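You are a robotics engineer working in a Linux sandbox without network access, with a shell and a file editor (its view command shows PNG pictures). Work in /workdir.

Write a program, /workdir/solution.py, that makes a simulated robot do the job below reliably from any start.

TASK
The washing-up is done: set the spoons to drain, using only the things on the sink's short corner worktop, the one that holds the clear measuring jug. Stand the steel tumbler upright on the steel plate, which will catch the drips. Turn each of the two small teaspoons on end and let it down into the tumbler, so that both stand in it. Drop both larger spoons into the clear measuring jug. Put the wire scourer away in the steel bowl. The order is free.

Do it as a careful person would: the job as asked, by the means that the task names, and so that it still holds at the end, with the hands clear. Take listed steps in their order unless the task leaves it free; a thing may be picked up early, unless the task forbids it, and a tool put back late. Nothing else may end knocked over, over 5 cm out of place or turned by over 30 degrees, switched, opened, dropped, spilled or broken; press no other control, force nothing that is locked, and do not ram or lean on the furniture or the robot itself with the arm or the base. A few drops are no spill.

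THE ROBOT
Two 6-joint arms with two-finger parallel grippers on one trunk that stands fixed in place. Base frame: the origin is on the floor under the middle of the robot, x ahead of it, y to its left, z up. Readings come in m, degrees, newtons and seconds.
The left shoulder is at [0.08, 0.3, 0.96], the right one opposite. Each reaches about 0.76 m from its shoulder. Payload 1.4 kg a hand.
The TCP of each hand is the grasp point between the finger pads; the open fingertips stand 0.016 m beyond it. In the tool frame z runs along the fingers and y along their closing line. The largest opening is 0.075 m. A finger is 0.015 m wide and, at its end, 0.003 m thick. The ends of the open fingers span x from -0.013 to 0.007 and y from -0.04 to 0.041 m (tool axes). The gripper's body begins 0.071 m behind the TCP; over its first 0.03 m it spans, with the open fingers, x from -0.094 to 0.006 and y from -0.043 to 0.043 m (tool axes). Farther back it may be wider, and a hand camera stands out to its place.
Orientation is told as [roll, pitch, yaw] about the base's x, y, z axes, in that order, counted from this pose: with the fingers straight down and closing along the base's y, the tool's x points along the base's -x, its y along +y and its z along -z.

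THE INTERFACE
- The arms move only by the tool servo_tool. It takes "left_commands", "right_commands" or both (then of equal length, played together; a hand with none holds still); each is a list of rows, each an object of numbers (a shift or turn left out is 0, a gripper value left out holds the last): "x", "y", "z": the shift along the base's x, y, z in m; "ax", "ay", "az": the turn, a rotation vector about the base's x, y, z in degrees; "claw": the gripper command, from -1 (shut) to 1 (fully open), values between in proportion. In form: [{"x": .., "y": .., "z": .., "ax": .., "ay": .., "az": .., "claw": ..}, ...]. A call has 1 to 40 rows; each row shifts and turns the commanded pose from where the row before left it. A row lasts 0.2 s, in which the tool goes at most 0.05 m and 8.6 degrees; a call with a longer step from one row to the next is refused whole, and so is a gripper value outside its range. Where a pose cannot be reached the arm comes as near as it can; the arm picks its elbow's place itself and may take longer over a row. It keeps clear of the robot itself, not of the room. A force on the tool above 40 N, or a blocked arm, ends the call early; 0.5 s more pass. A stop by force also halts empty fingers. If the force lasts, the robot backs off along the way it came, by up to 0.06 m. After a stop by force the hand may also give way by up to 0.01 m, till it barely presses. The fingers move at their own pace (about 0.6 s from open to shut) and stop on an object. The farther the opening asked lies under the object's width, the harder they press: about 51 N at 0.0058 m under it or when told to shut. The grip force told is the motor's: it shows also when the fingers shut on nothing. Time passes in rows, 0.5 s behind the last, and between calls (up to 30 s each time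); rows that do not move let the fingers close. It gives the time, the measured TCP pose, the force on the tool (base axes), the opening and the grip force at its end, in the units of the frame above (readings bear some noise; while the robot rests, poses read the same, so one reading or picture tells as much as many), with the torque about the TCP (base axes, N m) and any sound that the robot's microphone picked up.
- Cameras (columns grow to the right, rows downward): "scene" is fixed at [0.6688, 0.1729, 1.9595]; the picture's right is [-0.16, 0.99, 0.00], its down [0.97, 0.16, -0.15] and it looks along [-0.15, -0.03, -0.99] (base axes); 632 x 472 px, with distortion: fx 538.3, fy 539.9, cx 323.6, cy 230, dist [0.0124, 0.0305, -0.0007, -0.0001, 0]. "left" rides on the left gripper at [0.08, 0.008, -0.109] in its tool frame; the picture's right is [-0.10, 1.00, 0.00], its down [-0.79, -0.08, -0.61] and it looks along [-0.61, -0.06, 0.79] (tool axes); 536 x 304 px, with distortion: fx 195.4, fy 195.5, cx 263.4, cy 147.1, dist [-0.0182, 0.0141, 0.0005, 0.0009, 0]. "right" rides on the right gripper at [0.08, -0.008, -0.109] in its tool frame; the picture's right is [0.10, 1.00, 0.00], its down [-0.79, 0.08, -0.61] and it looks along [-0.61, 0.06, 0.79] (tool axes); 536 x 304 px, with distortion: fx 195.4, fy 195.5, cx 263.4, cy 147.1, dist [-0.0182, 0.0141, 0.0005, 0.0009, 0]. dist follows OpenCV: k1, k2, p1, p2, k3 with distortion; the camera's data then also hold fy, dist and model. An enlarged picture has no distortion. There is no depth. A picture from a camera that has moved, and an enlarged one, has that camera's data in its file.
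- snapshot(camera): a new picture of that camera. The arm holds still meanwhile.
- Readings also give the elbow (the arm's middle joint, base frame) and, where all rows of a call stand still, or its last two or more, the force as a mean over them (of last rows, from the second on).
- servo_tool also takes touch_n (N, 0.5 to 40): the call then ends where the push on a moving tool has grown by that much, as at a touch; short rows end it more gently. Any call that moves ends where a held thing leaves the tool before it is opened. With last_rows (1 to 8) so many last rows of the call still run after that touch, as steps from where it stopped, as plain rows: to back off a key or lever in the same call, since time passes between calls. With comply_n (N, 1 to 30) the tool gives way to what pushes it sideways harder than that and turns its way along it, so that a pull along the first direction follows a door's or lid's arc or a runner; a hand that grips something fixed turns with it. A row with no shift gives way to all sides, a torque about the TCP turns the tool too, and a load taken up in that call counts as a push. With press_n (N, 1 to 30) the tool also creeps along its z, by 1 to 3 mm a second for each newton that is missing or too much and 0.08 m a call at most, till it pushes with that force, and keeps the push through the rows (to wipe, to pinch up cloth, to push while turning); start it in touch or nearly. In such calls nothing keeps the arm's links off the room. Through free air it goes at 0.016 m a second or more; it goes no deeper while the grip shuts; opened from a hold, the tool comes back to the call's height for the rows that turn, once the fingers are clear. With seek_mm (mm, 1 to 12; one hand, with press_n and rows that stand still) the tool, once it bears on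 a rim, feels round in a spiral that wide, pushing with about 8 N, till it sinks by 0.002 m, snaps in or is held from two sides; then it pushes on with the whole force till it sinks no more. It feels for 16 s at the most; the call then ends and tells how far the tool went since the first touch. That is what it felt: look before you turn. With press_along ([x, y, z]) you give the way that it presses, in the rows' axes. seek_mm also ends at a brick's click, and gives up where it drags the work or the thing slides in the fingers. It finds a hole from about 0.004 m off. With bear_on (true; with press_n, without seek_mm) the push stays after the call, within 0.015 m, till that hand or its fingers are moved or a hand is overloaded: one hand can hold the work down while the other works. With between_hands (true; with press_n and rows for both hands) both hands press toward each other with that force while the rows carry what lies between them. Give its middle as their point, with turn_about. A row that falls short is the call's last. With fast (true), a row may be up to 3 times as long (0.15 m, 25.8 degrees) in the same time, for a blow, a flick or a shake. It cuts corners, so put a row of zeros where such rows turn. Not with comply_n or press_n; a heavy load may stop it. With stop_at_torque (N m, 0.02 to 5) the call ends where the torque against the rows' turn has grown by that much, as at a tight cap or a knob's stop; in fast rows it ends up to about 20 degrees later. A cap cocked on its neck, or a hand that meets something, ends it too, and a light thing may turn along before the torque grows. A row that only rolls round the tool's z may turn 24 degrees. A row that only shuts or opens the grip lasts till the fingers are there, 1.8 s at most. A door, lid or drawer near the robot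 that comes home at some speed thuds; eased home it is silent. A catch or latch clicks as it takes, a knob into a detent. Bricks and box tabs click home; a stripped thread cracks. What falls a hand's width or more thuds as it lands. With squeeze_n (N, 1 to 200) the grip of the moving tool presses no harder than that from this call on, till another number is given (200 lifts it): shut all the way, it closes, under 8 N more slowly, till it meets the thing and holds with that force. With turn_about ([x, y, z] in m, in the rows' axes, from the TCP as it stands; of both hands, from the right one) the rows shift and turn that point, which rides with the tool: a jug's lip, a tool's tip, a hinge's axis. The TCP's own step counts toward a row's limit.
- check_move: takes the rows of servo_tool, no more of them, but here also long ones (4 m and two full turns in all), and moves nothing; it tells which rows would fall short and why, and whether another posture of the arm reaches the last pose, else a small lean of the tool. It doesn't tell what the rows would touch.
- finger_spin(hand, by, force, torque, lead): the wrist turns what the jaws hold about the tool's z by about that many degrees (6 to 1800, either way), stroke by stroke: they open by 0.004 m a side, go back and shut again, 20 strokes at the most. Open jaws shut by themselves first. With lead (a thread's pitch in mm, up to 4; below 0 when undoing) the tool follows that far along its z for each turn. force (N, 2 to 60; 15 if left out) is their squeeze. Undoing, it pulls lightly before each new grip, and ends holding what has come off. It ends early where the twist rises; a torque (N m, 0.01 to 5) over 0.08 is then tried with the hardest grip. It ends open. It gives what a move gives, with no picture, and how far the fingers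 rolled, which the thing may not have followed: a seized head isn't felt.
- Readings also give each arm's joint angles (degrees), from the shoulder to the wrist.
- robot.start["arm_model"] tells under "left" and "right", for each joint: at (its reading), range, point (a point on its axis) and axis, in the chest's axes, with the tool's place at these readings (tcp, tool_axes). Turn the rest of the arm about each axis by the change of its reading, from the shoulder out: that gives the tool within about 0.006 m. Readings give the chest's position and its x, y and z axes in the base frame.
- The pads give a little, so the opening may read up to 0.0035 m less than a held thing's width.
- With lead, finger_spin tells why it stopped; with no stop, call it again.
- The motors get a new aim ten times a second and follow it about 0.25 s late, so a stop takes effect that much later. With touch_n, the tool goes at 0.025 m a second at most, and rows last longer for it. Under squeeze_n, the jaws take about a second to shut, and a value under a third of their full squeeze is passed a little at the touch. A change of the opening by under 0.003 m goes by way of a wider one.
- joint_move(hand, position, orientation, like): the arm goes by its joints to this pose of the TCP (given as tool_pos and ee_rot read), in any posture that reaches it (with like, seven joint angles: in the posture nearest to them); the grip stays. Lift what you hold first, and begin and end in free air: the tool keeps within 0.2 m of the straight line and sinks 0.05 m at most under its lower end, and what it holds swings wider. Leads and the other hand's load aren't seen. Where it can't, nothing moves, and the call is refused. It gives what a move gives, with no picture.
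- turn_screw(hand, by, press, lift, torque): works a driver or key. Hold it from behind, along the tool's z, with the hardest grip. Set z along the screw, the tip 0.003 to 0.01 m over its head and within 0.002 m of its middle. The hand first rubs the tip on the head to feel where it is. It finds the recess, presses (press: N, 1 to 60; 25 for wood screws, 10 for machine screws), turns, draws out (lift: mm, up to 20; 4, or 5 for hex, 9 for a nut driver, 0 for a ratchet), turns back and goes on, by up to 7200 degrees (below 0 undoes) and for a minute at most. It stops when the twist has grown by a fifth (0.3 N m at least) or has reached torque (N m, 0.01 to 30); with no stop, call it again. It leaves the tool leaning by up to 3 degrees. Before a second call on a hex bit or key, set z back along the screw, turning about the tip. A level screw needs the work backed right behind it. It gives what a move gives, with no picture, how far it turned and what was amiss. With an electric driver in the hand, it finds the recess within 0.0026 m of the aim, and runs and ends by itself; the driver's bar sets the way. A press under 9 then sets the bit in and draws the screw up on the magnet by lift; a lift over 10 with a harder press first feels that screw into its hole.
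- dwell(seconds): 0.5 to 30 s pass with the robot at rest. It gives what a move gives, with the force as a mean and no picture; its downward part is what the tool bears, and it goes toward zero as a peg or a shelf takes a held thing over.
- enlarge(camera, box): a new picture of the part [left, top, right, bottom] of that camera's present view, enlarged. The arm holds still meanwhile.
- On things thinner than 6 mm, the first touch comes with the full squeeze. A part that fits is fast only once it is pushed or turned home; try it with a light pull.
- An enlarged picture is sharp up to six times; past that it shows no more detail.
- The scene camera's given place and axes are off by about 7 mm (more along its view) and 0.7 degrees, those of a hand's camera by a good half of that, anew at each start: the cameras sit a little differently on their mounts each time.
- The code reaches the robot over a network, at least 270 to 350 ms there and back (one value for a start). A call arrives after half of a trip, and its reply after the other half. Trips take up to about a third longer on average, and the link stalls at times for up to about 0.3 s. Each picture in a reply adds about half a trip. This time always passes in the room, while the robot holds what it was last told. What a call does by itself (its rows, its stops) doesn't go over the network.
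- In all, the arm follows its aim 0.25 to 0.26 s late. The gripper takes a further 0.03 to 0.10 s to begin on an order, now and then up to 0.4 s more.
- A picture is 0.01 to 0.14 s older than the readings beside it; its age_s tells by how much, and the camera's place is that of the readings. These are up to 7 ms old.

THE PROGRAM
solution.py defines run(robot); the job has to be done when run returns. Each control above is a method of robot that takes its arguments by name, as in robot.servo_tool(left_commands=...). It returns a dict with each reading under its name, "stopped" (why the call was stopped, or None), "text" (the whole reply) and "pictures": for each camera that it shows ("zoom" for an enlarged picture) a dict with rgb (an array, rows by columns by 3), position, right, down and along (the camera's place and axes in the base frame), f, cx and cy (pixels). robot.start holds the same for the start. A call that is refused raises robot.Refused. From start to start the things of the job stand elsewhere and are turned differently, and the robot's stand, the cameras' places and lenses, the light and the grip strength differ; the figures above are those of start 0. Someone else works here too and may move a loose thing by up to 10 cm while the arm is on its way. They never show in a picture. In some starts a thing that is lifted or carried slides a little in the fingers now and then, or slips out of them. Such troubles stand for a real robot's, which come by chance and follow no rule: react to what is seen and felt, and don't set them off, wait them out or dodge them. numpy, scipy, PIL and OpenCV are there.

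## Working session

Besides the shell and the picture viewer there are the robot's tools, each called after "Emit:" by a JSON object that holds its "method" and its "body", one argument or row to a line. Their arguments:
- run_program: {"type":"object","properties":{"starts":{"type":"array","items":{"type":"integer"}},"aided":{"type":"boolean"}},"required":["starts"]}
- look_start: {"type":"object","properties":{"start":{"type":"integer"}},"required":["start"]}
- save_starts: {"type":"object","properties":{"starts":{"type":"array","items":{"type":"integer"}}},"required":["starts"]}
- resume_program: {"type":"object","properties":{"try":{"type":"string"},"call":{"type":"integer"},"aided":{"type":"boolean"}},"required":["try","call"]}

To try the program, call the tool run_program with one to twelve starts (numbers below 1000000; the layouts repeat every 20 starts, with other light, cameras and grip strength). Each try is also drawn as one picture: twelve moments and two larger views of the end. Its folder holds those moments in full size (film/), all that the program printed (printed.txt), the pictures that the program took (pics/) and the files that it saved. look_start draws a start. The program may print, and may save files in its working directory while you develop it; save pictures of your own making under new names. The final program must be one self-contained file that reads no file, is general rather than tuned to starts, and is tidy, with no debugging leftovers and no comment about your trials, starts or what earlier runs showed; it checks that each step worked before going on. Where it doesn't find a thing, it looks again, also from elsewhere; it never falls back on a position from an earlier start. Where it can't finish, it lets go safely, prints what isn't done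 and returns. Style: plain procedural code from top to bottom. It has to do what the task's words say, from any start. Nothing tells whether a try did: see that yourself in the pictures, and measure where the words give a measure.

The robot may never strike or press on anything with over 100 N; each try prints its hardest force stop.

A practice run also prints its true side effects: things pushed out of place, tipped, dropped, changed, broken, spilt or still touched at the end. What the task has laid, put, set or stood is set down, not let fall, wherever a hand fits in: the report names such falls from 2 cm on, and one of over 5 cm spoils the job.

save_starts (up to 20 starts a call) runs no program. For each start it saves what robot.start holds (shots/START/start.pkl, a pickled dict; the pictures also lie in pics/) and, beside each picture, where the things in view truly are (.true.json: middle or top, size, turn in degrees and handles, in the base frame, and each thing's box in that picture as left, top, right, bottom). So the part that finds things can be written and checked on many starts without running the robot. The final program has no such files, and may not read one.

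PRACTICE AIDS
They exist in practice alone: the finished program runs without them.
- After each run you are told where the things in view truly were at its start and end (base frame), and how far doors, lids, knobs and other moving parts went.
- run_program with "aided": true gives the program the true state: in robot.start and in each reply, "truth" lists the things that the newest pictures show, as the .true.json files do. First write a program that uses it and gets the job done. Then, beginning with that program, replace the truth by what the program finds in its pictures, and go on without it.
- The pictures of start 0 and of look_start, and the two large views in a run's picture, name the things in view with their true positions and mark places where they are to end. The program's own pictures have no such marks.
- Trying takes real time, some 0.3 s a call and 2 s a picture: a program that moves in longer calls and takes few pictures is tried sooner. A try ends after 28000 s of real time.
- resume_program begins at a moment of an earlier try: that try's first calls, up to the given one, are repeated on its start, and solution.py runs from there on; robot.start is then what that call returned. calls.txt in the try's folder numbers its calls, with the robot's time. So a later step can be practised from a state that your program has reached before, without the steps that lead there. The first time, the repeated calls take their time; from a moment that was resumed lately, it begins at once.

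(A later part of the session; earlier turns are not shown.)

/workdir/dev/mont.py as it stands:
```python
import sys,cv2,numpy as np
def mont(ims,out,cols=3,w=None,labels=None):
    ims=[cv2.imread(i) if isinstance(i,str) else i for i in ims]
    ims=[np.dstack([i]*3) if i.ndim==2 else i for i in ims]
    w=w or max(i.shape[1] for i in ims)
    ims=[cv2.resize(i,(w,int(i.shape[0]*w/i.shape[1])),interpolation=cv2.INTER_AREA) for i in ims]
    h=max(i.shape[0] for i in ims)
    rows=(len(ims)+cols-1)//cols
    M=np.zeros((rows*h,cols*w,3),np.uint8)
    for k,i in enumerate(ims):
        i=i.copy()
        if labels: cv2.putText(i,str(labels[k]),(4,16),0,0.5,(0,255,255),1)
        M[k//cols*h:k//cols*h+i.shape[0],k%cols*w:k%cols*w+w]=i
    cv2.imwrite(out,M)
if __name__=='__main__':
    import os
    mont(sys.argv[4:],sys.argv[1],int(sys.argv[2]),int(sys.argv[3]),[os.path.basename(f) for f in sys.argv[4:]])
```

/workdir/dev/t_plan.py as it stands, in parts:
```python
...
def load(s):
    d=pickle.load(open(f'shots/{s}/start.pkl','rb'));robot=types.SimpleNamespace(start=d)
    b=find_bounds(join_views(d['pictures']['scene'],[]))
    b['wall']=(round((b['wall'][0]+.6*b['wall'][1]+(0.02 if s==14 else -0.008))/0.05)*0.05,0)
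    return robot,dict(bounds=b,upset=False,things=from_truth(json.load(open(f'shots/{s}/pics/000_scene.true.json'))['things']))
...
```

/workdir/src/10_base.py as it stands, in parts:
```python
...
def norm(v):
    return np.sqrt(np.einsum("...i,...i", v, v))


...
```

```bash
cd /workdir && for s in 9 10 11 12 13 14 15 16 17 18 19; do echo "=== $s"; grep -v "^  " runs/010_start$s/out.txt | grep -v "^errors" | cut -c1-330 | sed 's/array(//g;s/np.float64//g' | grep -v "^MOVED.*hand 0.0[0-9]* n"; done
```

```text
=== 9
[('plate', [773. , 426.9]), 0.9), ('bowl', [705.6,  -6.5]), 0.75), ('jug', [767.4, 195.5]), 0.55), ('scourer', [422.2, -50.5]), 0.46), ('tumbler', [539.1, 422.3]), 0.96), ('teaspoon', [495.5, 350.1]), 0.85), ('spoon', [524.3, 218.5]), 0.81), ('spoon', [479.9, 135. ]), 0.79), ('teas
scourer left cost 0.0/6.7 beta 50 end -1 lever 0.027 False 4.3s
tumbler left cost 0.0/0.1 beta 25 end -1 lever 0.073 False 0.7s
spoon left cost 2.4/4.8 beta -30 end -1 lever 0.161 False 8.3s
FAIL the fingers did not close on the spoon
spoon left cost 0.7/1.1 beta -10 end -1 lever 0.160 False 3.0s
MOVED spoon [774. 211. 902.] tilt 52 from [749. 212. 940.] hand 0.125 n 122 t 229.3
teaspoon left cost 0.6/0.9 beta -10 end -1 lever 0.119 False 3.4s
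teaspoon left cost 0.7/2.7 beta -10 end 1 lever 0.092 False 3.6s
=== 10
[('plate', [723.4, 386.6]), 0.9), ('bowl', [654.7, -82.4]), 0.84), ('jug', [774.2, 151.9]), 0.61), ('scourer', [368.2, -79.6]), 0.58), ('tumbler', [386. , 414.1]), 0.93), ('teaspoon', [451.3, 230.2]), 0.82), ('spoon', [453.9, 152.5]), 0.77), ('teaspoon', [499.8, 314.1]), 0.76), ('s
scourer right cost 1.0/3.6 beta 60 end -1 lever 0.027 False 57.4s
tumbler left cost 0.0/0.0 beta 35 end -1 lever 0.053 False 0.2s
spoon left cost 0.6/0.8 beta -10 end -1 lever 0.160 False 3.3s
spoon left cost 0.7/2.3 beta -10 end 1 lever 0.137 False 4.3s
teaspoon left cost 0.6/0.9 beta -10 end -1 lever 0.119 False 3.1s
teaspoon left cost 0.7/2.8 beta -10 end 1 lever 0.092 False 3.3s
MOVED teaspoon [463. 263. 827.] tilt 13 from [450. 230. 827.] hand 0.108 n 172 t 363.0
MOVED teaspoon [454. 252. 827.] tilt 18 from [463. 263. 827.] hand 0.118 n 173 t 363.0
FAIL the fingers did not close on the teaspoon
=== 11
[('plate', [725.5, 409.3]), 0.9), ('bowl', [690.3,   1.8]), 0.9), ('jug', [675.6, 188. ]), 0.6), ('scourer', [474.2, -44.1]), 0.55), ('tumbler', [498.8, 454.5]), 0.96), ('teaspoon', [462.2, 294.7]), 0.85), ('teaspoon', [442.5, 357. ]), 0.85), ('spoon', [453.7, 193.8]), 0.78), ('spo
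scourer right cost 1.0/8.6 beta 50 end -1 lever 0.027 False 62.8s
tumbler left cost 0.0/0.0 beta 25 end -1 lever 0.073 False 0.5s
spoon left cost 0.7/1.9 beta -10 end 1 lever 0.137 False 9.0s
spoon left cost 0.7/1.9 beta -10 end 1 lever 0.137 False 9.0s
teaspoon left cost 2.6/3.0 beta -10 end -1 lever 0.119 False 4.6s
teaspoon left cost 0.6/1.0 beta -10 end -1 lever 0.119 False 3.2s
=== 12
[('plate', [691.6, 415.3]), 0.9), ('bowl', [595.1, 114.9]), 0.9), ('jug', [796. , 174.7]), 0.47), ('scourer', [440.9, -39.6]), 0.56), ('tumbler', [502.9, 409.8]), 0.96), ('teaspoon', [408.3, 272.9]), 0.83), ('spoon', [436.1, 223.3]), 0.8), ('teaspoon', [433.3, 333.1]), 0.72), ('tea
scourer left cost 0.0/1.0 beta 60 end -1 lever 0.027 False 1.8s
tumbler left cost 0.0/0.0 beta 25 end -1 lever 0.063 False 0.2s
spoon left cost 0.6/0.8 beta -10 end -1 lever 0.160 False 6.7s
MOVED spoon [791. 180. 904.] tilt 54 from [780. 182. 924.] hand 0.103 n 87 t 185.4
teaspoon left cost 0.5/0.8 beta 0 end -1 lever 0.115 False 6.3s
teaspoon left cost 1.1/1.7 beta 0 end 1 lever 0.098 False 3.1s
teaspoon left cost 1.1/1.7 beta 0 end 1 lever 0.098 False 3.5s
=== 13
[('plate', [653.3, 539. ]), 0.88), ('bowl', [565. , 146.7]), 0.9), ('jug', [765.6, 284.8]), 0.62), ('scourer', [419.2,  36. ]), 0.61), ('tumbler', [474.7, 541.7]), 0.96), ('teaspoon', [373.6, 370.7]), 0.84), ('spoon', [500.4, 291.6]), 0.79), ('spoon', [362.3, 159.2]), 0.72), ('teas
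scourer left cost 0.0/0.7 beta 60 end -1 lever 0.027 False 1.3s
tumbler left cost 0.0/0.0 beta 25 end -1 lever 0.073 False 0.2s
spoon left cost 0.7/2.0 beta -10 end 1 lever 0.137 False 4.8s
spoon left cost 0.7/2.0 beta -10 end 1 lever 0.137 False 4.9s
teaspoon left cost 0.5/0.8 beta 0 end -1 lever 0.115 False 3.2s
teaspoon left cost 1.4/3.2 beta 0 end 1 lever 0.089 False 8.6s
FAIL the fingers did not close on the teaspoon
=== 14
[('plate', [795.2, 405.4]), 0.9), ('bowl', [630.4, -29. ]), 0.89), ('jug', [686.5, 139.7]), 0.46), ('scourer', [457.1,  27.6]), 0.58), ('tumbler', [408.7, 487.7]), 0.93), ('teaspoon', [370.9, 360.7]), 0.84), ('teaspoon', [388.2, 280.1]), 0.82), ('spoon', [417.6, 136.2]), 0.8), ('sp
scourer left cost 0.0/3.6 beta 70 end -1 lever 0.027 False 2.8s
MOVED scourer [537.  69. 837.] tilt 0 from [500.  61. 837.] hand 0.107 n 31 t 81.1
FAIL the fingers did not close on the scourer
tumbler left cost 2.6/3.9 beta 25 end -1 lever 0.073 False 0.2s
spoon left cost 0.7/1.9 beta -10 end 1 lever 0.137 False 10.8s
spoon left cost 0.6/0.7 beta -10 end -1 lever 0.160 False 5.3s
teaspoon left cost 1.1/1.7 beta 0 end 1 lever 0.098 False 4.1s
teaspoon left cost 0.5/0.8 beta 0 end -1 lever 0.115 False 3.2s
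=== 15
[('plate', [716.9, 477.2]), 0.92), ('bowl', [534.3,  80.3]), 0.91), ('jug', [580.4, 256.5]), 0.73), ('scourer', [321.,  39.]), 0.55), ('tumbler', [391.7, 540.9]), 0.94), ('teaspoon', [334.8, 334.9]), 0.85), ('spoon', [305.3, 167.6]), 0.83), ('spoon', [362.6, 285.3]), 0.81), ('teasp
scourer left cost 0.0/0.8 beta 60 end -1 lever 0.027 False 3.1s
tumbler left cost 0.0/0.0 beta 30 end -1 lever 0.073 False 0.6s
spoon left cost 0.5/0.6 beta 0 end -1 lever 0.156 False 4.5s
MOVED spoon [602. 260. 902.] tilt 52 from [589. 252. 926.] hand 0.111 n 89 t 190.3
spoon left cost 3.7/5.7 beta -30 end -1 lever 0.161 False 7.9s
teaspoon left cost 0.5/0.8 beta 0 end -1 lever 0.115 False 5.3s
teaspoon left cost 0.5/0.8 beta 0 end -1 lever 0.115 False 5.8s
=== 16
[('plate', [662.5, 378.2]), 0.9), ('bowl', [684.4, -79.4]), 0.77), ('jug', [707.7, 118.9]), 0.35), ('scourer', [510.9, -33. ]), 0.54), ('tumbler', [466.8, 450.9]), 0.95), ('teaspoon', [382.9, 357.6]), 0.83), ('teaspoon', [443.2, 233.8]), 0.78), ('spoon', [462.5, 161.3]), 0.74), ('s
scourer right cost 1.0/5.6 beta 60 end -1 lever 0.027 False 42.8s
tumbler left cost 1.1/1.1 beta 30 end -1 lever 0.073 False 0.2s
spoon left cost 0.6/0.7 beta -10 end -1 lever 0.160 False 2.6s
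spoon left cost 0.7/0.8 beta -10 end -1 lever 0.160 False 3.0s
teaspoon left cost 0.5/0.8 beta 0 end -1 lever 0.115 False 6.5s
teaspoon left cost 0.6/1.0 beta -10 end -1 lever 0.119 False 2.8s
=== 17
[('plate', [783.9, 374.9]), 0.92), ('bowl', [637.3, -69.6]), 0.84), ('jug', [787.8, 119.6]), 0.61), ('scourer', [490.2, -64.4]), 0.55), ('tumbler', [503.4, 383.8]), 0.97), ('spoon', [477.1, 171.8]), 0.8), ('teaspoon', [471.3, 239.8]), 0.74), ('teaspoon', [398.5, 409.5]), 0.73), ('s
scourer right cost 1.0/3.8 beta 70 end -1 lever 0.027 False 46.6s
tumbler left cost 0.2/1.0 beta 25 end -1 lever 0.073 False 0.5s
spoon left cost 0.9/1.7 beta -20 end -1 lever 0.164 False 2.0s
spoon left cost 0.7/3.6 beta -10 end 1 lever 0.137 False 4.2s
teaspoon left cost 1.7/2.4 beta -10 end 1 lever 0.101 False 6.7s
teaspoon left cost 2.2/10.3 beta -30 end 1 lever 0.084 False 3.7s
=== 18
[('plate', [726.1, 393.3]), 0.92), ('bowl', [619.4, -44.2]), 0.91), ('jug', [814.8, 144.5]), 0.65), ('scourer', [446. , -82.8]), 0.56), ('tumbler', [495. , 437.7]), 0.97), ('spoon', [480.8, 187. ]), 0.82), ('teaspoon', [453.4, 237.2]), 0.82), ('teaspoon', [466.4, 321.4]), 0.81), ('
STOP 18 stopped in row 11 (left hand): the arm was blocked; the commanded pose is now the measured one | clock: 46.4
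left_tool_pos: [0.5173, 0.2231, 0.9856]
left_ee_rot: [-15.0, -18.4, 31.3]
left_ft_force: [-7.5, 0.5, -3.9]
left_ft_torque: [0.0, -0.07, 0.02]
left_gripper_width: 0.0751
left_gripper_force: 0.1
left_joint angles: [6.0, 29.4, 0.0, 67.6, 59.5, 88.8, 35.1]
left_elbow: [0.2073, 0.2827, 1.192]
Traceback (most recent call last):
RuntimeError: the left arm stopped: stopped in row 11 (left hand): the arm was blocked; the commanded pose is now the measured one

=== 19
[('plate', [730.6, 366.3]), 0.92), ('bowl', [710.6,  22. ]), 0.91), ('jug', [684.4, 184.9]), 0.62), ('scourer', [505.1,  47.1]), 0.55), ('tumbler', [498.4, 500.3]), 0.91), ('teaspoon', [429.8, 281.8]), 0.82), ('spoon', [470.8, 226.1]), 0.82), ('teaspoon', [481.2, 399.3]), 0.79), ('
scourer left cost 0.0/12.0 beta 50 end -1 lever 0.027 False 7.4s
tumbler left cost 2.3/2.3 beta 25 end -1 lever 0.073 False 0.2s
spoon left cost 2.9/3.3 beta -20 end -1 lever 0.163 False 9.7s
spoon left cost 0.5/4.9 beta -20 end 1 lever 0.128 False 8.5s
MOVED spoon [476. 161. 829.] tilt 0 from [487. 151. 829.] hand 0.178 n 108 t 231.2
STOP 108 stopped in row 13 (left hand): the held thing left the tool; the commanded pose is now the measured one | clock: 231.2
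left_tool_pos: [0.4408, 0.1759, 1.0029]
left_ee_rot: [0.1, -18.4, -7.4]
left_ft_force: [-2.1, 0.0, -1.1]
left_ft_torque: [-0.02, 0.05, 0.0]
left_gripper_width: 0.0
left_gripper_force: 41.0
left_joint angles: [18.4, 21.8, 0.0, 72.9, 67.3, 93.5, 10.4]
left_elbow: [0.1741, 0.2639, 1.202]
r
FAIL the left arm stopped: stopped in row 13 (left hand): the held thing left the tool; the commanded pose is now the measured one
teaspoon left cost 0.6/0.9 beta -10 end -1 lever 0.119 False 3.2s
teaspoon left cost 0.7/2.7 beta -10 end 1 lever 0.092 False 5.6s
```

```bash
cd /workdir && f(){ sed 's/array(//g;s/np.float64//g' | cut -c1-210; }; echo 9; sed -n '/^spoon left cost 2.4/,/FAIL/p' runs/010_start9/out.txt | f; grep MOVED runs/010_start9/out.txt | head -8 | f; echo 10; sed -n '/cost 0.7\/2.8/,$p' runs/010_start10/out.txt | f; echo 13;  sed -n '/cost 1.4\/3.2/,$p' runs/010_start13/out.txt | f; head -1 runs/010_start13/out.txt| sed 's/array(//g'; echo 14;  sed -n '/^scourer/,/FAIL/p' runs/010_start14/out.txt | f; echo 12; head -1 runs/010_start12/out.txt | sed 's/array(//g'; echo 19; sed -n '/cost 0.5\/4.9/,/STOP/p' runs/010_start19/out.txt | f
```

```text
9
spoon left cost 2.4/4.8 beta -30 end -1 lever 0.161 False 8.3s
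  above seen True 0.53 [-3.8  0.4  0. ] -0.75 w 0.0751 F [-6.8, 2.5, -0.9] n 80 t 156.9
  approach err [-2.  -1.  -0.4] [0.17 0.49 0.07] w 0.0589 F [-6.0, 1.5, 0.8] n 82 t 162.3
  approach err [-0.7  1.  -2.2] [0.01 0.23 0.12] w 0.0589 F [-0.2, 0.2, 0.9] n 84 t 165.1
  approach err [-1.8  1.1  1.3] [0.15 0.53 0.43] w 0.0589 F [-5.5, 1.7, 0.3] n 85 t 166.9
  approach err [1.4 0.1 1.2] [-0.19 -0.11 -0.03] w 0.0589 F [1.9, -1.0, 2.0] n 87 t 169.6
  closed err [0.7 0.5 0.8] [0.09 0.07 0.12] truth-in-hand [  2.4 -45.9   6.9] tilt 14 yaw -7.0 z [0.815, 0.843] w 0.0002 F [0.5, -0.1, 0.7] n 89 t 171.4
FAIL the fingers did not close on the spoon
MOVED spoon [774. 211. 902.] tilt 52 from [749. 212. 940.] hand 0.125 n 122 t 229.3
10
teaspoon left cost 0.7/2.8 beta -10 end 1 lever 0.092 False 3.3s
MOVED teaspoon [463. 263. 827.] tilt 13 from [450. 230. 827.] hand 0.108 n 172 t 363.0
MOVED teaspoon [454. 252. 827.] tilt 18 from [463. 263. 827.] hand 0.118 n 173 t 363.0
  above seen True 0.08 [4.1 2.3 0. ] -2.25 w 0.0751 F [-12.6, 0.1, -2.5] n 174 t 363.0
  approach err [2.2 1.5 1.2] [-0.01 -0.46 -0.13] w 0.0271 F [0.8, 0.3, 0.5] n 176 t 369.0
  approach err [-1.2 -0.8  0.6] [-0.06  0.04 -0.05] w 0.0271 F [0.4, 0.4, 2.2] n 177 t 370.4
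  approach err [ 1.1 -0.6 -2.1] [-0.07 -0.16 -0.05] w 0.0271 F [3.4, 1.1, -1.0] n 179 t 373.3
  approach err [ 1.1 -0.1  0.6] [ 0.01 -0.37 -0.03] w 0.0271 F [-1.8, 0.2, 2.0] n 180 t 375.0
  closed err [1.3 1.1 0.1] [ 0.21 -0.28  0.1 ] truth-in-hand [ 68.2 -63.8  -1.9] tilt 18 yaw -167.0 z [0.816, 0.839] w 0.0001 F [0.0, -1.2, 2.2] n 182 t 376.6
FAIL the fingers did not close on the teaspoon
13
teaspoon left cost 1.4/3.2 beta 0 end 1 lever 0.089 False 8.6s
  above seen True 0.68 [1.9 0.8 0. ] 0.38 w 0.0748 F [-5.8, -6.3, 0.0] n 145 t 293.9
  approach err [ 1.1 -2.3 -1.1] [-0.07  0.36 -0.41] w 0.0272 F [1.6, -1.8, 2.9] n 148 t 300.7
  approach err [ 3.9 -0.3  0.4] [ 0.44 -0.64 -0.46] w 0.0272 F [1.6, -6.8, 5.0] n 153 t 307.2
  approach err [ 1.4 -3.2  5.5] [ 0.02 -0.06 -0.59] w 0.0272 F [-6.3, -13.3, 4.1] n 158 t 315.4
  approach err [ 6.5 -0.6  5.7] [ 1.08 -1.08 -0.73] w 0.0272 F [-2.5, -12.5, 5.3] n 163 t 323.7
  closed err [ 6.6 -0.5  5.7] [ 1.08 -1.08 -0.73] truth-in-hand [21.5  6.7 16.8] tilt 0 yaw -163.0 z [0.82, 0.834] w 0.0001 F [0.4, -10.1, 6.4] n 165 t 325.4
FAIL the fingers did not close on the teaspoon
[('plate', [653.3, 539. ]), 0.88), ('bowl', [565. , 146.7]), 0.9), ('jug', [765.6, 284.8]), 0.62), ('scourer', [419.2,  36. ]), 0.61), ('tumbler', [474.7, 541.7]), 0.96), ('teaspoon', [373.6, 370.7]), 0.84), ('spoon', [500.4, 291.6]), 0.79), ('spoon', [362.3, 159.2]), 0.72), ('teaspoon', [323.6, 559.3]), 0.71)]
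14
scourer left cost 0.0/3.6 beta 70 end -1 lever 0.027 False 2.8s
  above seen True  w 0.0751 F [-2.4, 0.6, 1.0] n 29 t 75.6
  approach err [-0.1 -0.1  0.8] [ 0.14 -0.    0.01] w 0.0751 F [1.9, -1.0, 2.2] n 30 t 79.7
MOVED scourer [537.  69. 837.] tilt 0 from [500.  61. 837.] hand 0.107 n 31 t 81.1
  approach err [-1.8  0.3 -1.3] [0.02 0.33 0.01] w 0.0751 F [0.6, -0.8, 1.2] n 32 t 82.1
  approach err [ 1.6 -1.   3.8] [-0.29 -0.43  0.07] w 0.0751 F [-5.5, 4.1, 1.1] n 33 t 84.0
  approach err [ 1.1 -0.9  1. ] [-0.12 -0.18  0.07] w 0.0751 F [-1.7, 1.0, 1.8] n 34 t 85.5
  closed err [ 0.7 -0.7 -1.6] [0.06 0.06 0.07] truth-in-hand [-36.5  79.4  22.1] tilt 0 yaw -169.0 z [0.82, 0.855] w 0.0 F [-1.1, 0.5, 0.6] n 36 t 87.5
FAIL the fingers did not close on the scourer
12
[('plate', [691.6, 415.3]), 0.9), ('bowl', [595.1, 114.9]), 0.9), ('jug', [796. , 174.7]), 0.47), ('scourer', [440.9, -39.6]), 0.56), ('tumbler', [502.9, 409.8]), 0.96), ('teaspoon', [408.3, 272.9]), 0.83), ('spoon', [436.1, 223.3]), 0.8), ('teaspoon', [433.3, 333.1]), 0.72), ('teaspoon', [361.1, 104.5]), 0.5)]
19
spoon left cost 0.5/4.9 beta -20 end 1 lever 0.128 False 8.5s
  above seen True 0.43 [0.4 0.4 0. ] 0.0 w 0.0748 F [-3.4, 1.0, 1.9] n 98 t 210.8
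  approach err [ 0.7 -0.9  4.4] [-0.21 -0.43 -0.13] w 0.0288 F [-4.9, 1.8, 1.0] n 100 t 216.6
  approach err [ 0.4 -0.3 -0.5] [-0.17 -0.13  0.08] w 0.0288 F [-0.6, -0.6, 1.5] n 101 t 218.2
  approach err [-0.6 -1.1 -1.4] [0.13 0.03 0.18] w 0.0288 F [-2.7, 0.3, 1.2] n 102 t 220.1
  approach err [2.6 0.2 0.7] [-0.29 -0.31 -0.06] w 0.0288 F [-10.8, 3.1, 0.2] n 104 t 222.7
  closed err [ 4.6 -0.3  1.1] [-0.52 -0.68 -0.13] truth-in-hand [33.9  1.6 -2.1] tilt 4 yaw 174.0 z [0.819, 0.839] w 0.0097 F [-0.6, -0.8, 2.2] n 106 t 224.3
  lifted  w 0.0097 F [2.4, -1.0, -1.7] n 107 t 227.5
MOVED spoon [476. 161. 829.] tilt 0 from [487. 151. 829.] hand 0.178 n 108 t 231.2
STOP 108 stopped in row 13 (left hand): the held thing left the tool; the commanded pose is now the measured one | clock: 231.2
```

```bash
cd /workdir && cat > dev/tl.py <<'EOF'
import sys,pickle,numpy as np
np.set_printoptions(precision=3,suppress=True,linewidth=170)
L=pickle.load(open(sys.argv[1]+'/log.pkl','rb'));kind=sys.argv[2];a,b=int(sys.argv[3]),int(sys.argv[4])
p=None
for i,(n,kw,r) in enumerate(L):
    if 'left_tool_pos' in r: p=np.array(r['left_tool_pos']);t=r['clock'];w=r['left_gripper_width']
    if a<=i<=b:
        print(i,n,kw.get('camera',len(kw.get('left_commands',[]))),t,p,w,list((r.get('pictures') or {}).keys()),[(u['centre'],u['yaw'],u['tilt'],round(float(np.linalg.norm(u['centre']-p)),3)) for u in r.get('truth') or [] if 'centre' in u and u['name'].split()[-1]==kind and np.linalg.norm(u['centre']-p)<0.3])
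EOF
python3 dev/tl.py runs/010_start14 scourer 25 36; python3 dev/tl.py runs/010_start9 spoon 77 89; python3 dev/tl.py runs/010_start10 teaspoon 169 178
```

```text
25 servo_tool 8 67.7 [0.407 0.287 0.991] 0.0751 [] [([0.446, 0.047, 0.837], -166.0, 0, 0.288)]
26 snapshot left 67.7 [0.407 0.287 0.991] 0.0751 ['left'] [([0.446, 0.047, 0.837], -166.0, 0, 0.288)]
27 servo_tool 9 75.6 [0.432 0.067 0.915] 0.0751 [] [([0.446, 0.047, 0.837], -166.0, 0, 0.081)]
28 snapshot left 75.6 [0.432 0.067 0.915] 0.0751 ['left'] [([0.446, 0.047, 0.837], -166.0, 0, 0.081)]
29 snapshot scene 75.6 [0.432 0.067 0.915] 0.0751 ['scene'] [([0.446, 0.047, 0.837], -166.0, 0, 0.081)]
30 servo_tool 2 79.7 [0.434 0.061 0.891] 0.0751 [] [([0.5, 0.061, 0.837], -165.0, 0, 0.085)]
31 servo_tool 3 81.1 [0.438 0.057 0.875] 0.0751 [] [([0.537, 0.069, 0.837], -169.0, 0, 0.107)]
32 servo_tool 1 82.1 [0.436 0.058 0.875] 0.0751 [] [([0.537, 0.069, 0.837], -169.0, 0, 0.108)]
33 servo_tool 5 84.0 [0.446 0.053 0.858] 0.0751 [] [([0.537, 0.069, 0.837], -169.0, 0, 0.095)]
34 servo_tool 3 85.5 [0.449 0.051 0.844] 0.0751 [] [([0.537, 0.069, 0.837], -169.0, 0, 0.09)]
35 servo_tool 3 87.5 [0.449 0.051 0.841] 0.0 [] [([0.537, 0.069, 0.837], -169.0, 0, 0.09)]
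36 closed scene 87.5 [0.449 0.051 0.841] 0.0 ['scene'] [([0.537, 0.069, 0.837], -169.0, 0, 0.09)]
77 servo_tool 3 148.3 [0.713 0.431 0.958] 0.0751 [] []
78 servo_tool 14 156.9 [0.562 0.213 0.916] 0.0751 [] [([0.528, 0.23, 0.829], 0.0, 0, 0.095), ([0.484, 0.148, 0.829], -12.0, 0, 0.134)]
79 snapshot left 156.9 [0.562 0.213 0.916] 0.0751 ['left'] [([0.528, 0.23, 0.829], 0.0, 0, 0.095), ([0.484, 0.148, 0.829], -12.0, 0, 0.134)]
80 snapshot scene 156.9 [0.562 0.213 0.916] 0.0751 ['scene'] [([0.528, 0.23, 0.829], 0.0, 0, 0.095), ([0.484, 0.148, 0.829], -12.0, 0, 0.134)]
81 servo_tool 3 161.1 [0.563 0.213 0.917] 0.0589 [] [([0.528, 0.23, 0.829], 0.0, 0, 0.096), ([0.484, 0.148, 0.829], -12.0, 0, 0.135)]
82 servo_tool 2 162.3 [0.57  0.215 0.894] 0.0589 [] [([0.576, 0.187, 0.829], -5.0, 16, 0.071), ([0.484, 0.148, 0.829], -12.0, 0, 0.127)]
83 servo_tool 4 163.9 [0.584 0.217 0.888] 0.0589 [] [([0.593, 0.174, 0.829], -7.0, 14, 0.074), ([0.484, 0.148, 0.829], -12.0, 0, 0.136)]
84 servo_tool 2 165.1 [0.578 0.219 0.88 ] 0.0589 [] [([0.593, 0.174, 0.829], -7.0, 14, 0.07), ([0.484, 0.148, 0.829], -12.0, 0, 0.129)]
85 servo_tool 5 166.9 [0.589 0.223 0.863] 0.0589 [] [([0.593, 0.174, 0.829], -7.0, 14, 0.06), ([0.484, 0.148, 0.829], -12.0, 0, 0.133)]
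86 servo_tool 3 168.3 [0.6   0.224 0.855] 0.0589 [] [([0.593, 0.174, 0.829], -7.0, 14, 0.056), ([0.484, 0.148, 0.829], -12.0, 0, 0.141)]
87 servo_tool 2 169.6 [0.598 0.224 0.854] 0.0589 [] [([0.593, 0.174, 0.829], -7.0, 14, 0.056), ([0.484, 0.148, 0.829], -12.0, 0, 0.139)]
88 servo_tool 3 171.4 [0.597 0.225 0.853] 0.0002 [] [([0.593, 0.174, 0.829], -7.0, 14, 0.056), ([0.484, 0.148, 0.829], -12.0, 0, 0.139)]
89 closed scene 171.4 [0.597 0.225 0.853] 0.0002 ['scene'] [([0.593, 0.174, 0.829], -7.0, 14, 0.056), ([0.484, 0.148, 0.829], -12.0, 0, 0.139)]
169 servo_tool 3 351.1 [0.736 0.393 0.96 ] 0.0603 [] [([0.498, 0.314, 0.827], 179.0, 0, 0.284), ([0.734, 0.387, 0.89], 6.0, 58, 0.07)]
170 servo_tool 9 353.7 [0.678 0.385 0.975] 0.0603 [] [([0.498, 0.314, 0.827], 179.0, 0, 0.243), ([0.734, 0.387, 0.89], 6.0, 58, 0.102)]
171 servo_tool 3 355.4 [0.678 0.384 0.976] 0.0751 [] [([0.498, 0.314, 0.827], 179.0, 0, 0.244), ([0.734, 0.387, 0.89], 6.0, 58, 0.102)]
172 servo_tool 17 363.0 [0.51  0.318 0.908] 0.0751 [] [([0.463, 0.263, 0.827], -170.0, 13, 0.108), ([0.734, 0.387, 0.89], 6.0, 58, 0.236)]
173 snapshot left 363.0 [0.51  0.318 0.908] 0.0751 ['left'] [([0.454, 0.252, 0.827], -167.0, 18, 0.118), ([0.734, 0.387, 0.89], 6.0, 58, 0.236)]
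174 snapshot scene 363.0 [0.51  0.318 0.908] 0.0751 ['scene'] [([0.454, 0.252, 0.827], -167.0, 18, 0.118), ([0.734, 0.387, 0.89], 6.0, 58, 0.236)]
175 servo_tool 3 367.7 [0.51  0.317 0.908] 0.0271 [] [([0.454, 0.252, 0.827], -167.0, 18, 0.118), ([0.734, 0.387, 0.89], 6.0, 58, 0.236)]
176 servo_tool 2 369.0 [0.514 0.315 0.888] 0.0271 [] [([0.454, 0.252, 0.827], -167.0, 18, 0.107), ([0.734, 0.387, 0.89], 6.0, 58, 0.232)]
177 servo_tool 3 370.4 [0.513 0.313 0.873] 0.0271 [] [([0.454, 0.252, 0.827], -167.0, 18, 0.096), ([0.734, 0.387, 0.89], 6.0, 58, 0.234)]
178 servo_tool 4 372.1 [0.519 0.312 0.848] 0.0271 [] [([0.454, 0.252, 0.827], -167.0, 18, 0.091), ([0.734, 0.387, 0.89], 6.0, 58, 0.232)]
```

```bash
cd /workdir && python3 - <<'EOF'
import sys,pickle;sys.path.insert(0,'/workdir/dev')
from mont import mont
import numpy as np,cv2
ims=[];lab=[]
for s in (11,15,17):
    L=pickle.load(open(f'runs/010_start{s}/log.pkl','rb'));k=0
    for i,(n,kw,r) in enumerate(L):
        if n=='entry':
            k+=1
            if k in(1,2,3,5):
                h=L[i-1][2]['pictures'];ims.append(np.uint8(255*(list(h.values())[0]['rgb'][...,::-1]/255.)**0.7));lab.append(f'{s} {i} hand')
                im=r['pictures']['scene']['rgb'][...,::-1][120:424,60:596];ims.append(np.uint8(255*(im/255.)**0.7));lab.append(f'{s} {i}')
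mont(ims,'view/a.png',4,400,lab)
EOF
```

```text
(no output)
```

View /workdir/view/a.png

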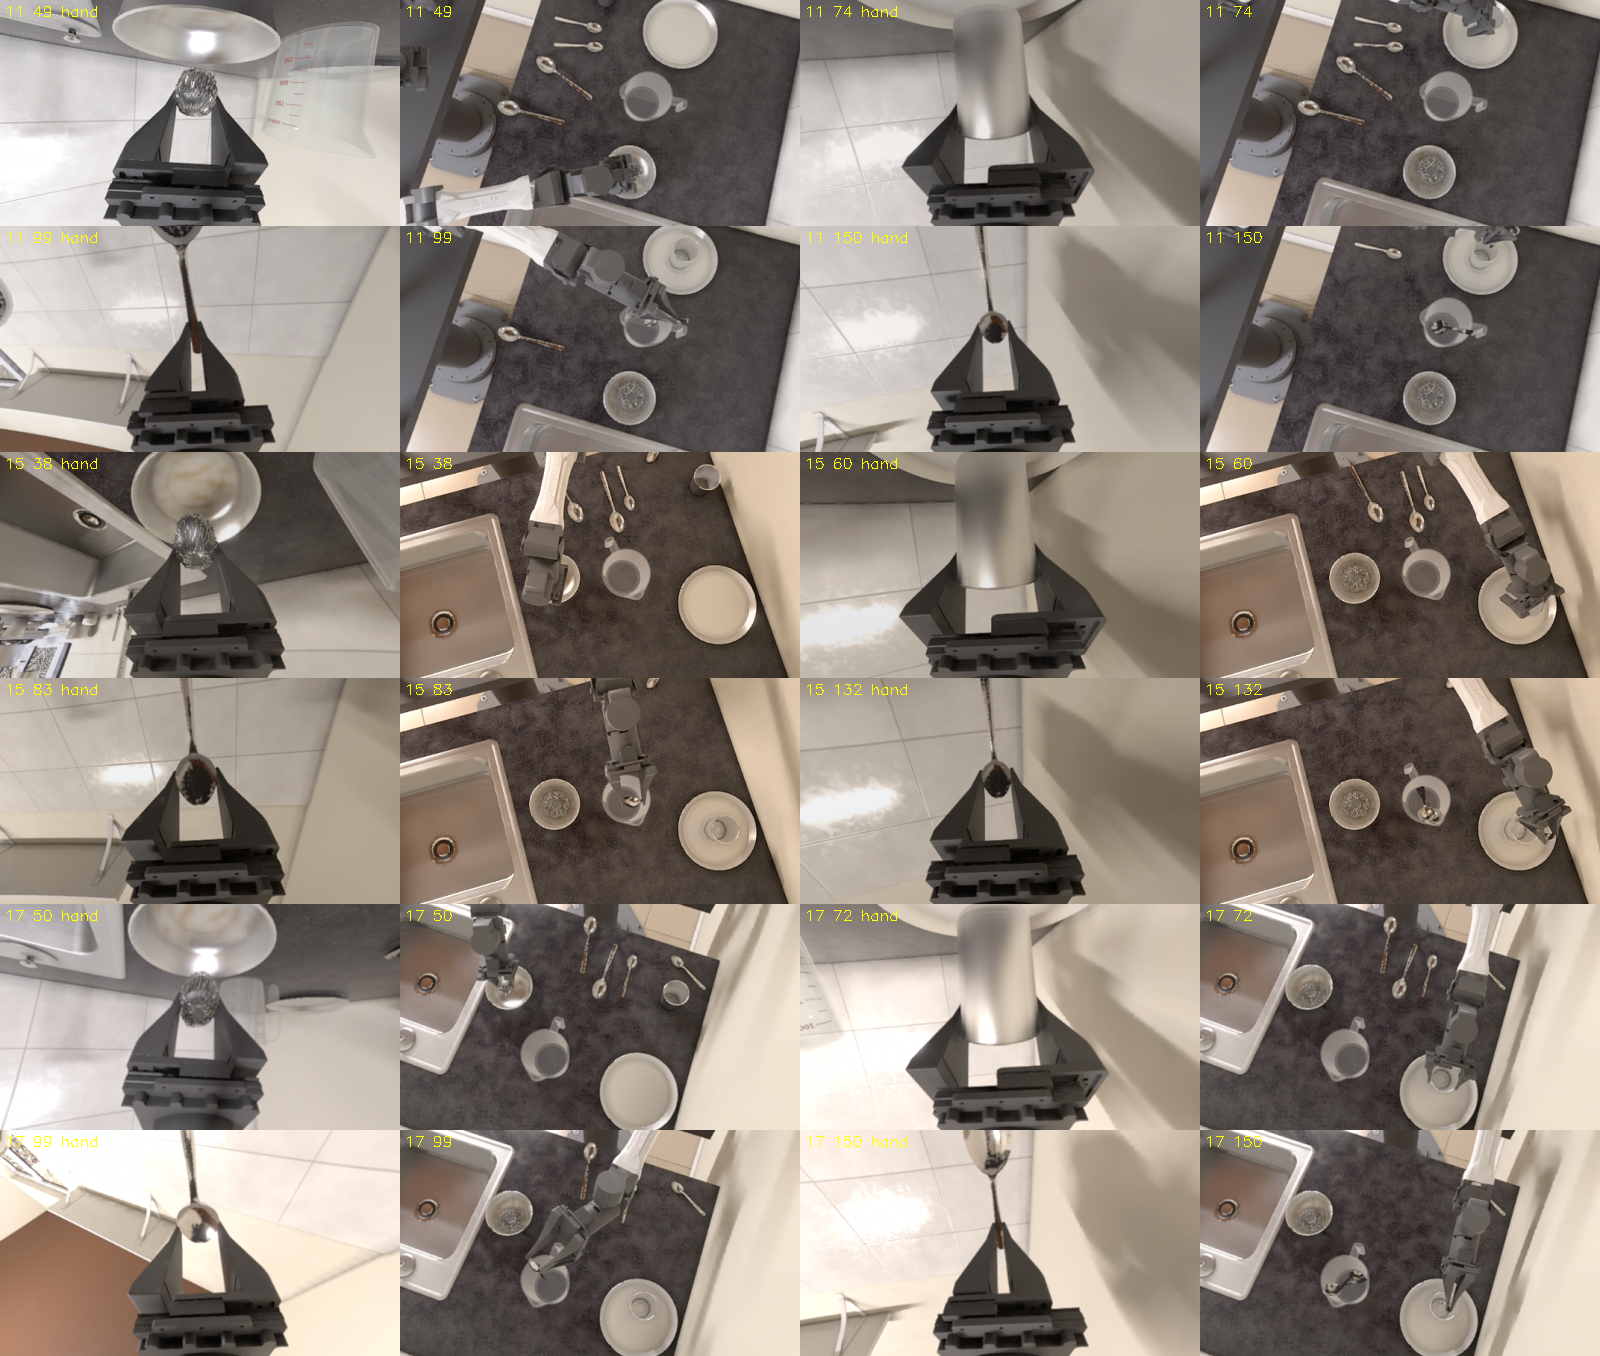

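```bash
cd /workdir && python3 - <<'EOF'
import sys,pickle;sys.path.insert(0,'/workdir/dev')
from mont import mont
import numpy as np,cv2
g=lambda im:np.uint8(255*(im[...,::-1]/255.)**0.7)
ims=[];lab=[]
L=pickle.load(open('runs/010_start13/log.pkl','rb'))
for i in range(143,167):
    n,kw,r=L[i]
    if r.get('pictures'): ims.append(g(list(r['pictures'].values())[0]['rgb']));lab.append(f'13 {i} {n}')
    if 'left_tool_pos' in r: print(i,r['left_tool_pos'],r['left_ee_rot'],r['left_joint angles'],r['left_elbow'],r['left_ft_force'],r['left_ft_torque'])
L=pickle.load(open('runs/010_start18/log.pkl','rb'))
for i in range(8,len(L)):
    n,kw,r=L[i]
    if 'left_tool_pos' in r: print(i,len(kw.get('left_commands',[])),r['clock'],r['left_tool_pos'],r['left_ee_rot'],r['left_joint angles'],r['left_ft_force'])
for row in L[-1][1]['left_commands']: print({k:round(v,3) for k,v in row.items()})
mont(ims,'view/a.png',3,530,lab)
EOF
ls runs/010_start13/film
```

```text
143 [0.3376, 0.5696, 0.9148] [5.4, -2.7, 18.3] [-40.1, 31.4, 0.0, 79.0, 65.1, 94.0, -21.8] [0.1796, 0.3996, 1.1847] [-5.8, -6.3, 0.0] [0.31, -0.14, -0.1]
146 [0.338, 0.5703, 0.9138] [5.5, -2.5, 18.1] [-40.0, 31.7, 0.0, 78.8, 65.1, 94.2, -21.9] [0.1808, 0.4023, 1.185] [-4.6, -5.8, 0.7] [-0.11, 0.14, -0.01]
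147 [0.35, 0.5815, 0.8988] [7.7, -6.0, 17.5] [-39.8, 31.9, 0.0, 81.8, 57.8, 94.9, -22.2] [0.1862, 0.4035, 1.1874] [-1.0, -3.3, 3.7] [-0.14, 0.07, 0.02]
148 [0.3423, 0.576, 0.8872] [6.7, -3.3, 17.9] [-39.9, 33.1, 0.0, 82.7, 58.6, 95.0, -22.0] [0.184, 0.4054, 1.1798] [1.6, -1.8, 2.9] [0.02, 0.03, -0.01]
149 [0.3441, 0.578, 0.8789] [6.8, -4.0, 17.6] [-39.9, 33.4, 0.0, 84.1, 56.1, 94.8, -22.4] [0.1864, 0.4083, 1.1789] [0.3, -4.4, 5.3] [-0.05, 0.02, -0.01]
150 [0.3455, 0.5797, 0.8744] [7.1, -4.8, 17.9] [-40.0, 33.5, 0.0, 85.0, 54.4, 94.8, -22.2] [0.188, 0.4054, 1.1778] [2.6, -4.4, 4.8] [0.02, -0.01, -0.02]
151 [0.3419, 0.5767, 0.8772] [6.5, -3.3, 18.0] [-40.1, 33.8, 0.0, 84.0, 56.7, 94.8, -22.0] [0.1869, 0.4064, 1.1782] [-1.3, -7.5, 4.6] [-0.07, 0.12, 0.0]
152 [0.343, 0.5782, 0.8759] [6.6, -3.7, 17.9] [-40.1, 33.8, 0.0, 84.2, 56.1, 94.7, -22.3] [0.1869, 0.4064, 1.1782] [1.7, -7.3, 4.1] [-0.1, 0.09, -0.02]
153 [0.3447, 0.5796, 0.8742] [6.9, -4.4, 17.8] [-40.1, 33.7, 0.0, 84.7, 54.9, 94.7, -22.3] [0.1861, 0.4071, 1.1803] [1.6, -6.8, 5.0] [-0.07, 0.11, -0.01]
154 [0.3496, 0.585, 0.8626] [7.8, -6.3, 17.5] [-40.2, 34.1, 0.0, 86.9, 50.3, 94.8, -22.6] [0.187, 0.4084, 1.1806] [0.8, -9.6, 6.5] [0.0, 0.01, 0.05]
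155 [0.3484, 0.5838, 0.8597] [7.6, -6.0, 17.5] [-40.2, 34.2, 0.0, 87.3, 50.1, 94.7, -22.7] [0.19, 0.4089, 1.179] [5.9, -8.5, 9.7] [0.26, 0.05, -0.05]
156 [0.3411, 0.5789, 0.8553] [6.7, -3.8, 17.8] [-40.3, 34.8, 0.0, 87.5, 51.6, 94.8, -22.6] [0.1892, 0.4093, 1.1779] [-2.0, -10.3, 5.5] [0.08, -0.08, 0.03]
157 [0.3416, 0.579, 0.8553] [6.8, -3.9, 17.7] [-40.3, 34.8, 0.0, 87.5, 51.4, 94.8, -22.6] [0.1892, 0.4093, 1.1779] [-1.8, -9.8, 5.3] [-0.06, -0.02, -0.01]
158 [0.3412, 0.5787, 0.8561] [6.7, -3.7, 17.7] [-40.3, 34.8, 0.0, 87.3, 51.9, 94.7, -22.6] [0.1892, 0.4093, 1.1779] [-6.3, -13.3, 4.1] [-0.13, 0.1, 0.04]
159 [0.3449, 0.5816, 0.8509] [7.2, -4.9, 17.7] [-40.3, 35.0, 0.0, 88.1, 49.6, 94.8, -22.6] [0.1902, 0.4116, 1.1785] [-1.7, -10.5, 7.5] [-0.19, 0.17, 0.0]
160 [0.3472, 0.5839, 0.8479] [7.7, -5.6, 17.5] [-40.2, 35.1, 0.0, 88.6, 48.1, 95.0, -22.7] [0.1902, 0.4116, 1.1785] [-6.5, -16.2, 9.5] [0.17, -0.07, -0.13]
161 [0.3457, 0.5819, 0.8467] [7.2, -4.9, 17.5] [-40.2, 35.5, 0.0, 88.4, 48.8, 94.8, -22.7] [0.191, 0.4127, 1.1755] [-1.8, -10.5, 6.1] [0.04, -0.02, 0.02]
162 [0.3457, 0.5816, 0.8466] [7.1, -4.8, 17.4] [-40.2, 35.6, 0.0, 88.3, 48.9, 94.7, -22.8] [0.1937, 0.4115, 1.175] [-0.9, -10.3, 6.1] [0.03, 0.01, 0.03]
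163 [0.346, 0.5825, 0.8448] [7.4, -5.0, 17.5] [-40.2, 35.6, 0.0, 88.7, 48.3, 94.9, -22.7] [0.1937, 0.4115, 1.175] [-2.5, -12.5, 5.3] [0.1, -0.1, 0.07]
164 [0.3461, 0.5826, 0.8448] [7.4, -5.0, 17.5] [-40.2, 35.6, 0.0, 88.7, 48.3, 94.9, -22.7] [0.1937, 0.4115, 1.175] [0.4, -10.1, 6.4] [0.05, -0.11, 0.07]
166 [0.346, 0.5825, 0.8448] [7.4, -5.0, 17.5] [-40.2, 35.6, 0.0, 88.7, 48.3, 94.9, -22.7] [0.1937, 0.4115, 1.175] [-0.8, -10.4, 6.6] [0.06, -0.07, 0.0]
10 18 22.0 [0.5511, 0.2116, 1.1439] [-77.0, -89.7, 66.9] [10.2, -2.4, 0.0, 114.2, -21.8, 90.1, 0.3] [-1.0, -0.7, 2.4]
12 4 24.1 [0.5619, 0.2981, 1.1581] [-178.3, -85.6, 178.3] [0.3, -2.2, 0.0, 115.2, -27.4, 90.3, 0.1] [5.5, -0.9, 1.0]
14 20 29.5 [0.6037, 0.0477, 1.0638] [45.5, -0.6, -114.7] [30.0, 39.4, 0.0, 48.6, 46.7, 93.4, -85.8] [0.1, 0.8, 0.4]
16 33 40.4 [0.7175, 0.1779, 1.0463] [-53.0, -1.1, 79.2] [5.9, 58.1, 0.0, 24.1, 44.8, 86.8, 86.2] [-2.2, 0.2, -1.1]
18 11 46.4 [0.5173, 0.2231, 0.9856] [-15.0, -18.4, 31.3] [6.0, 29.4, 0.0, 67.6, 59.5, 88.8, 35.1] [-7.5, 0.5, -3.9]
{'x': -0.005, 'y': -0.001, 'z': -0.011, 'ax': 2.12, 'ay': 1.861, 'az': -1.242}
{'x': -0.012, 'y': 0.002, 'z': -0.006, 'ax': 3.517, 'ay': 1.865, 'az': -2.477}
{'x': -0.016, 'y': 0.003, 'z': -0.007, 'ax': 4.088, 'ay': 2.272, 'az': -3.161}
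{'x': -0.019, 'y': 0.004, 'z': -0.007, 'ax': 4.38, 'ay': 2.583, 'az': -3.764}
{'x': -0.022, 'y': 0.005, 'z': -0.007, 'ax': 4.417, 'ay': 2.794, 'az': -4.251}
{'x': -0.024, 'y': 0.005, 'z': -0.007, 'ax': 4.229, 'ay': 2.899, 'az': -4.577}
{'x': -0.025, 'y': 0.006, 'z': -0.006, 'ax': 3.861, 'ay': 2.891, 'az': -4.703}
{'x': -0.024, 'y': 0.006, 'z': -0.005, 'ax': 3.36, 'ay': 2.76, 'az': -4.596}
{'x': -0.022, 'y': 0.006, 'z': -0.004, 'ax': 2.773, 'ay': 2.5, 'az': -4.233}
{'x': -0.019, 'y': 0.005, 'z': -0.003, 'ax': 2.138, 'ay': 2.105, 'az': -3.603}
{'x': -0.014, 'y': 0.004, 'z': -0.002, 'ax': 1.48, 'ay': 1.57, 'az': -2.705}
00_0s.png
01_28s.png
02_59s.png
03_80s.png
04_100s.png
05_120s.png
06_153s.png
07_174s.png
08_212s.png
09_245s.png
10_296s.png
11_341s.png
```

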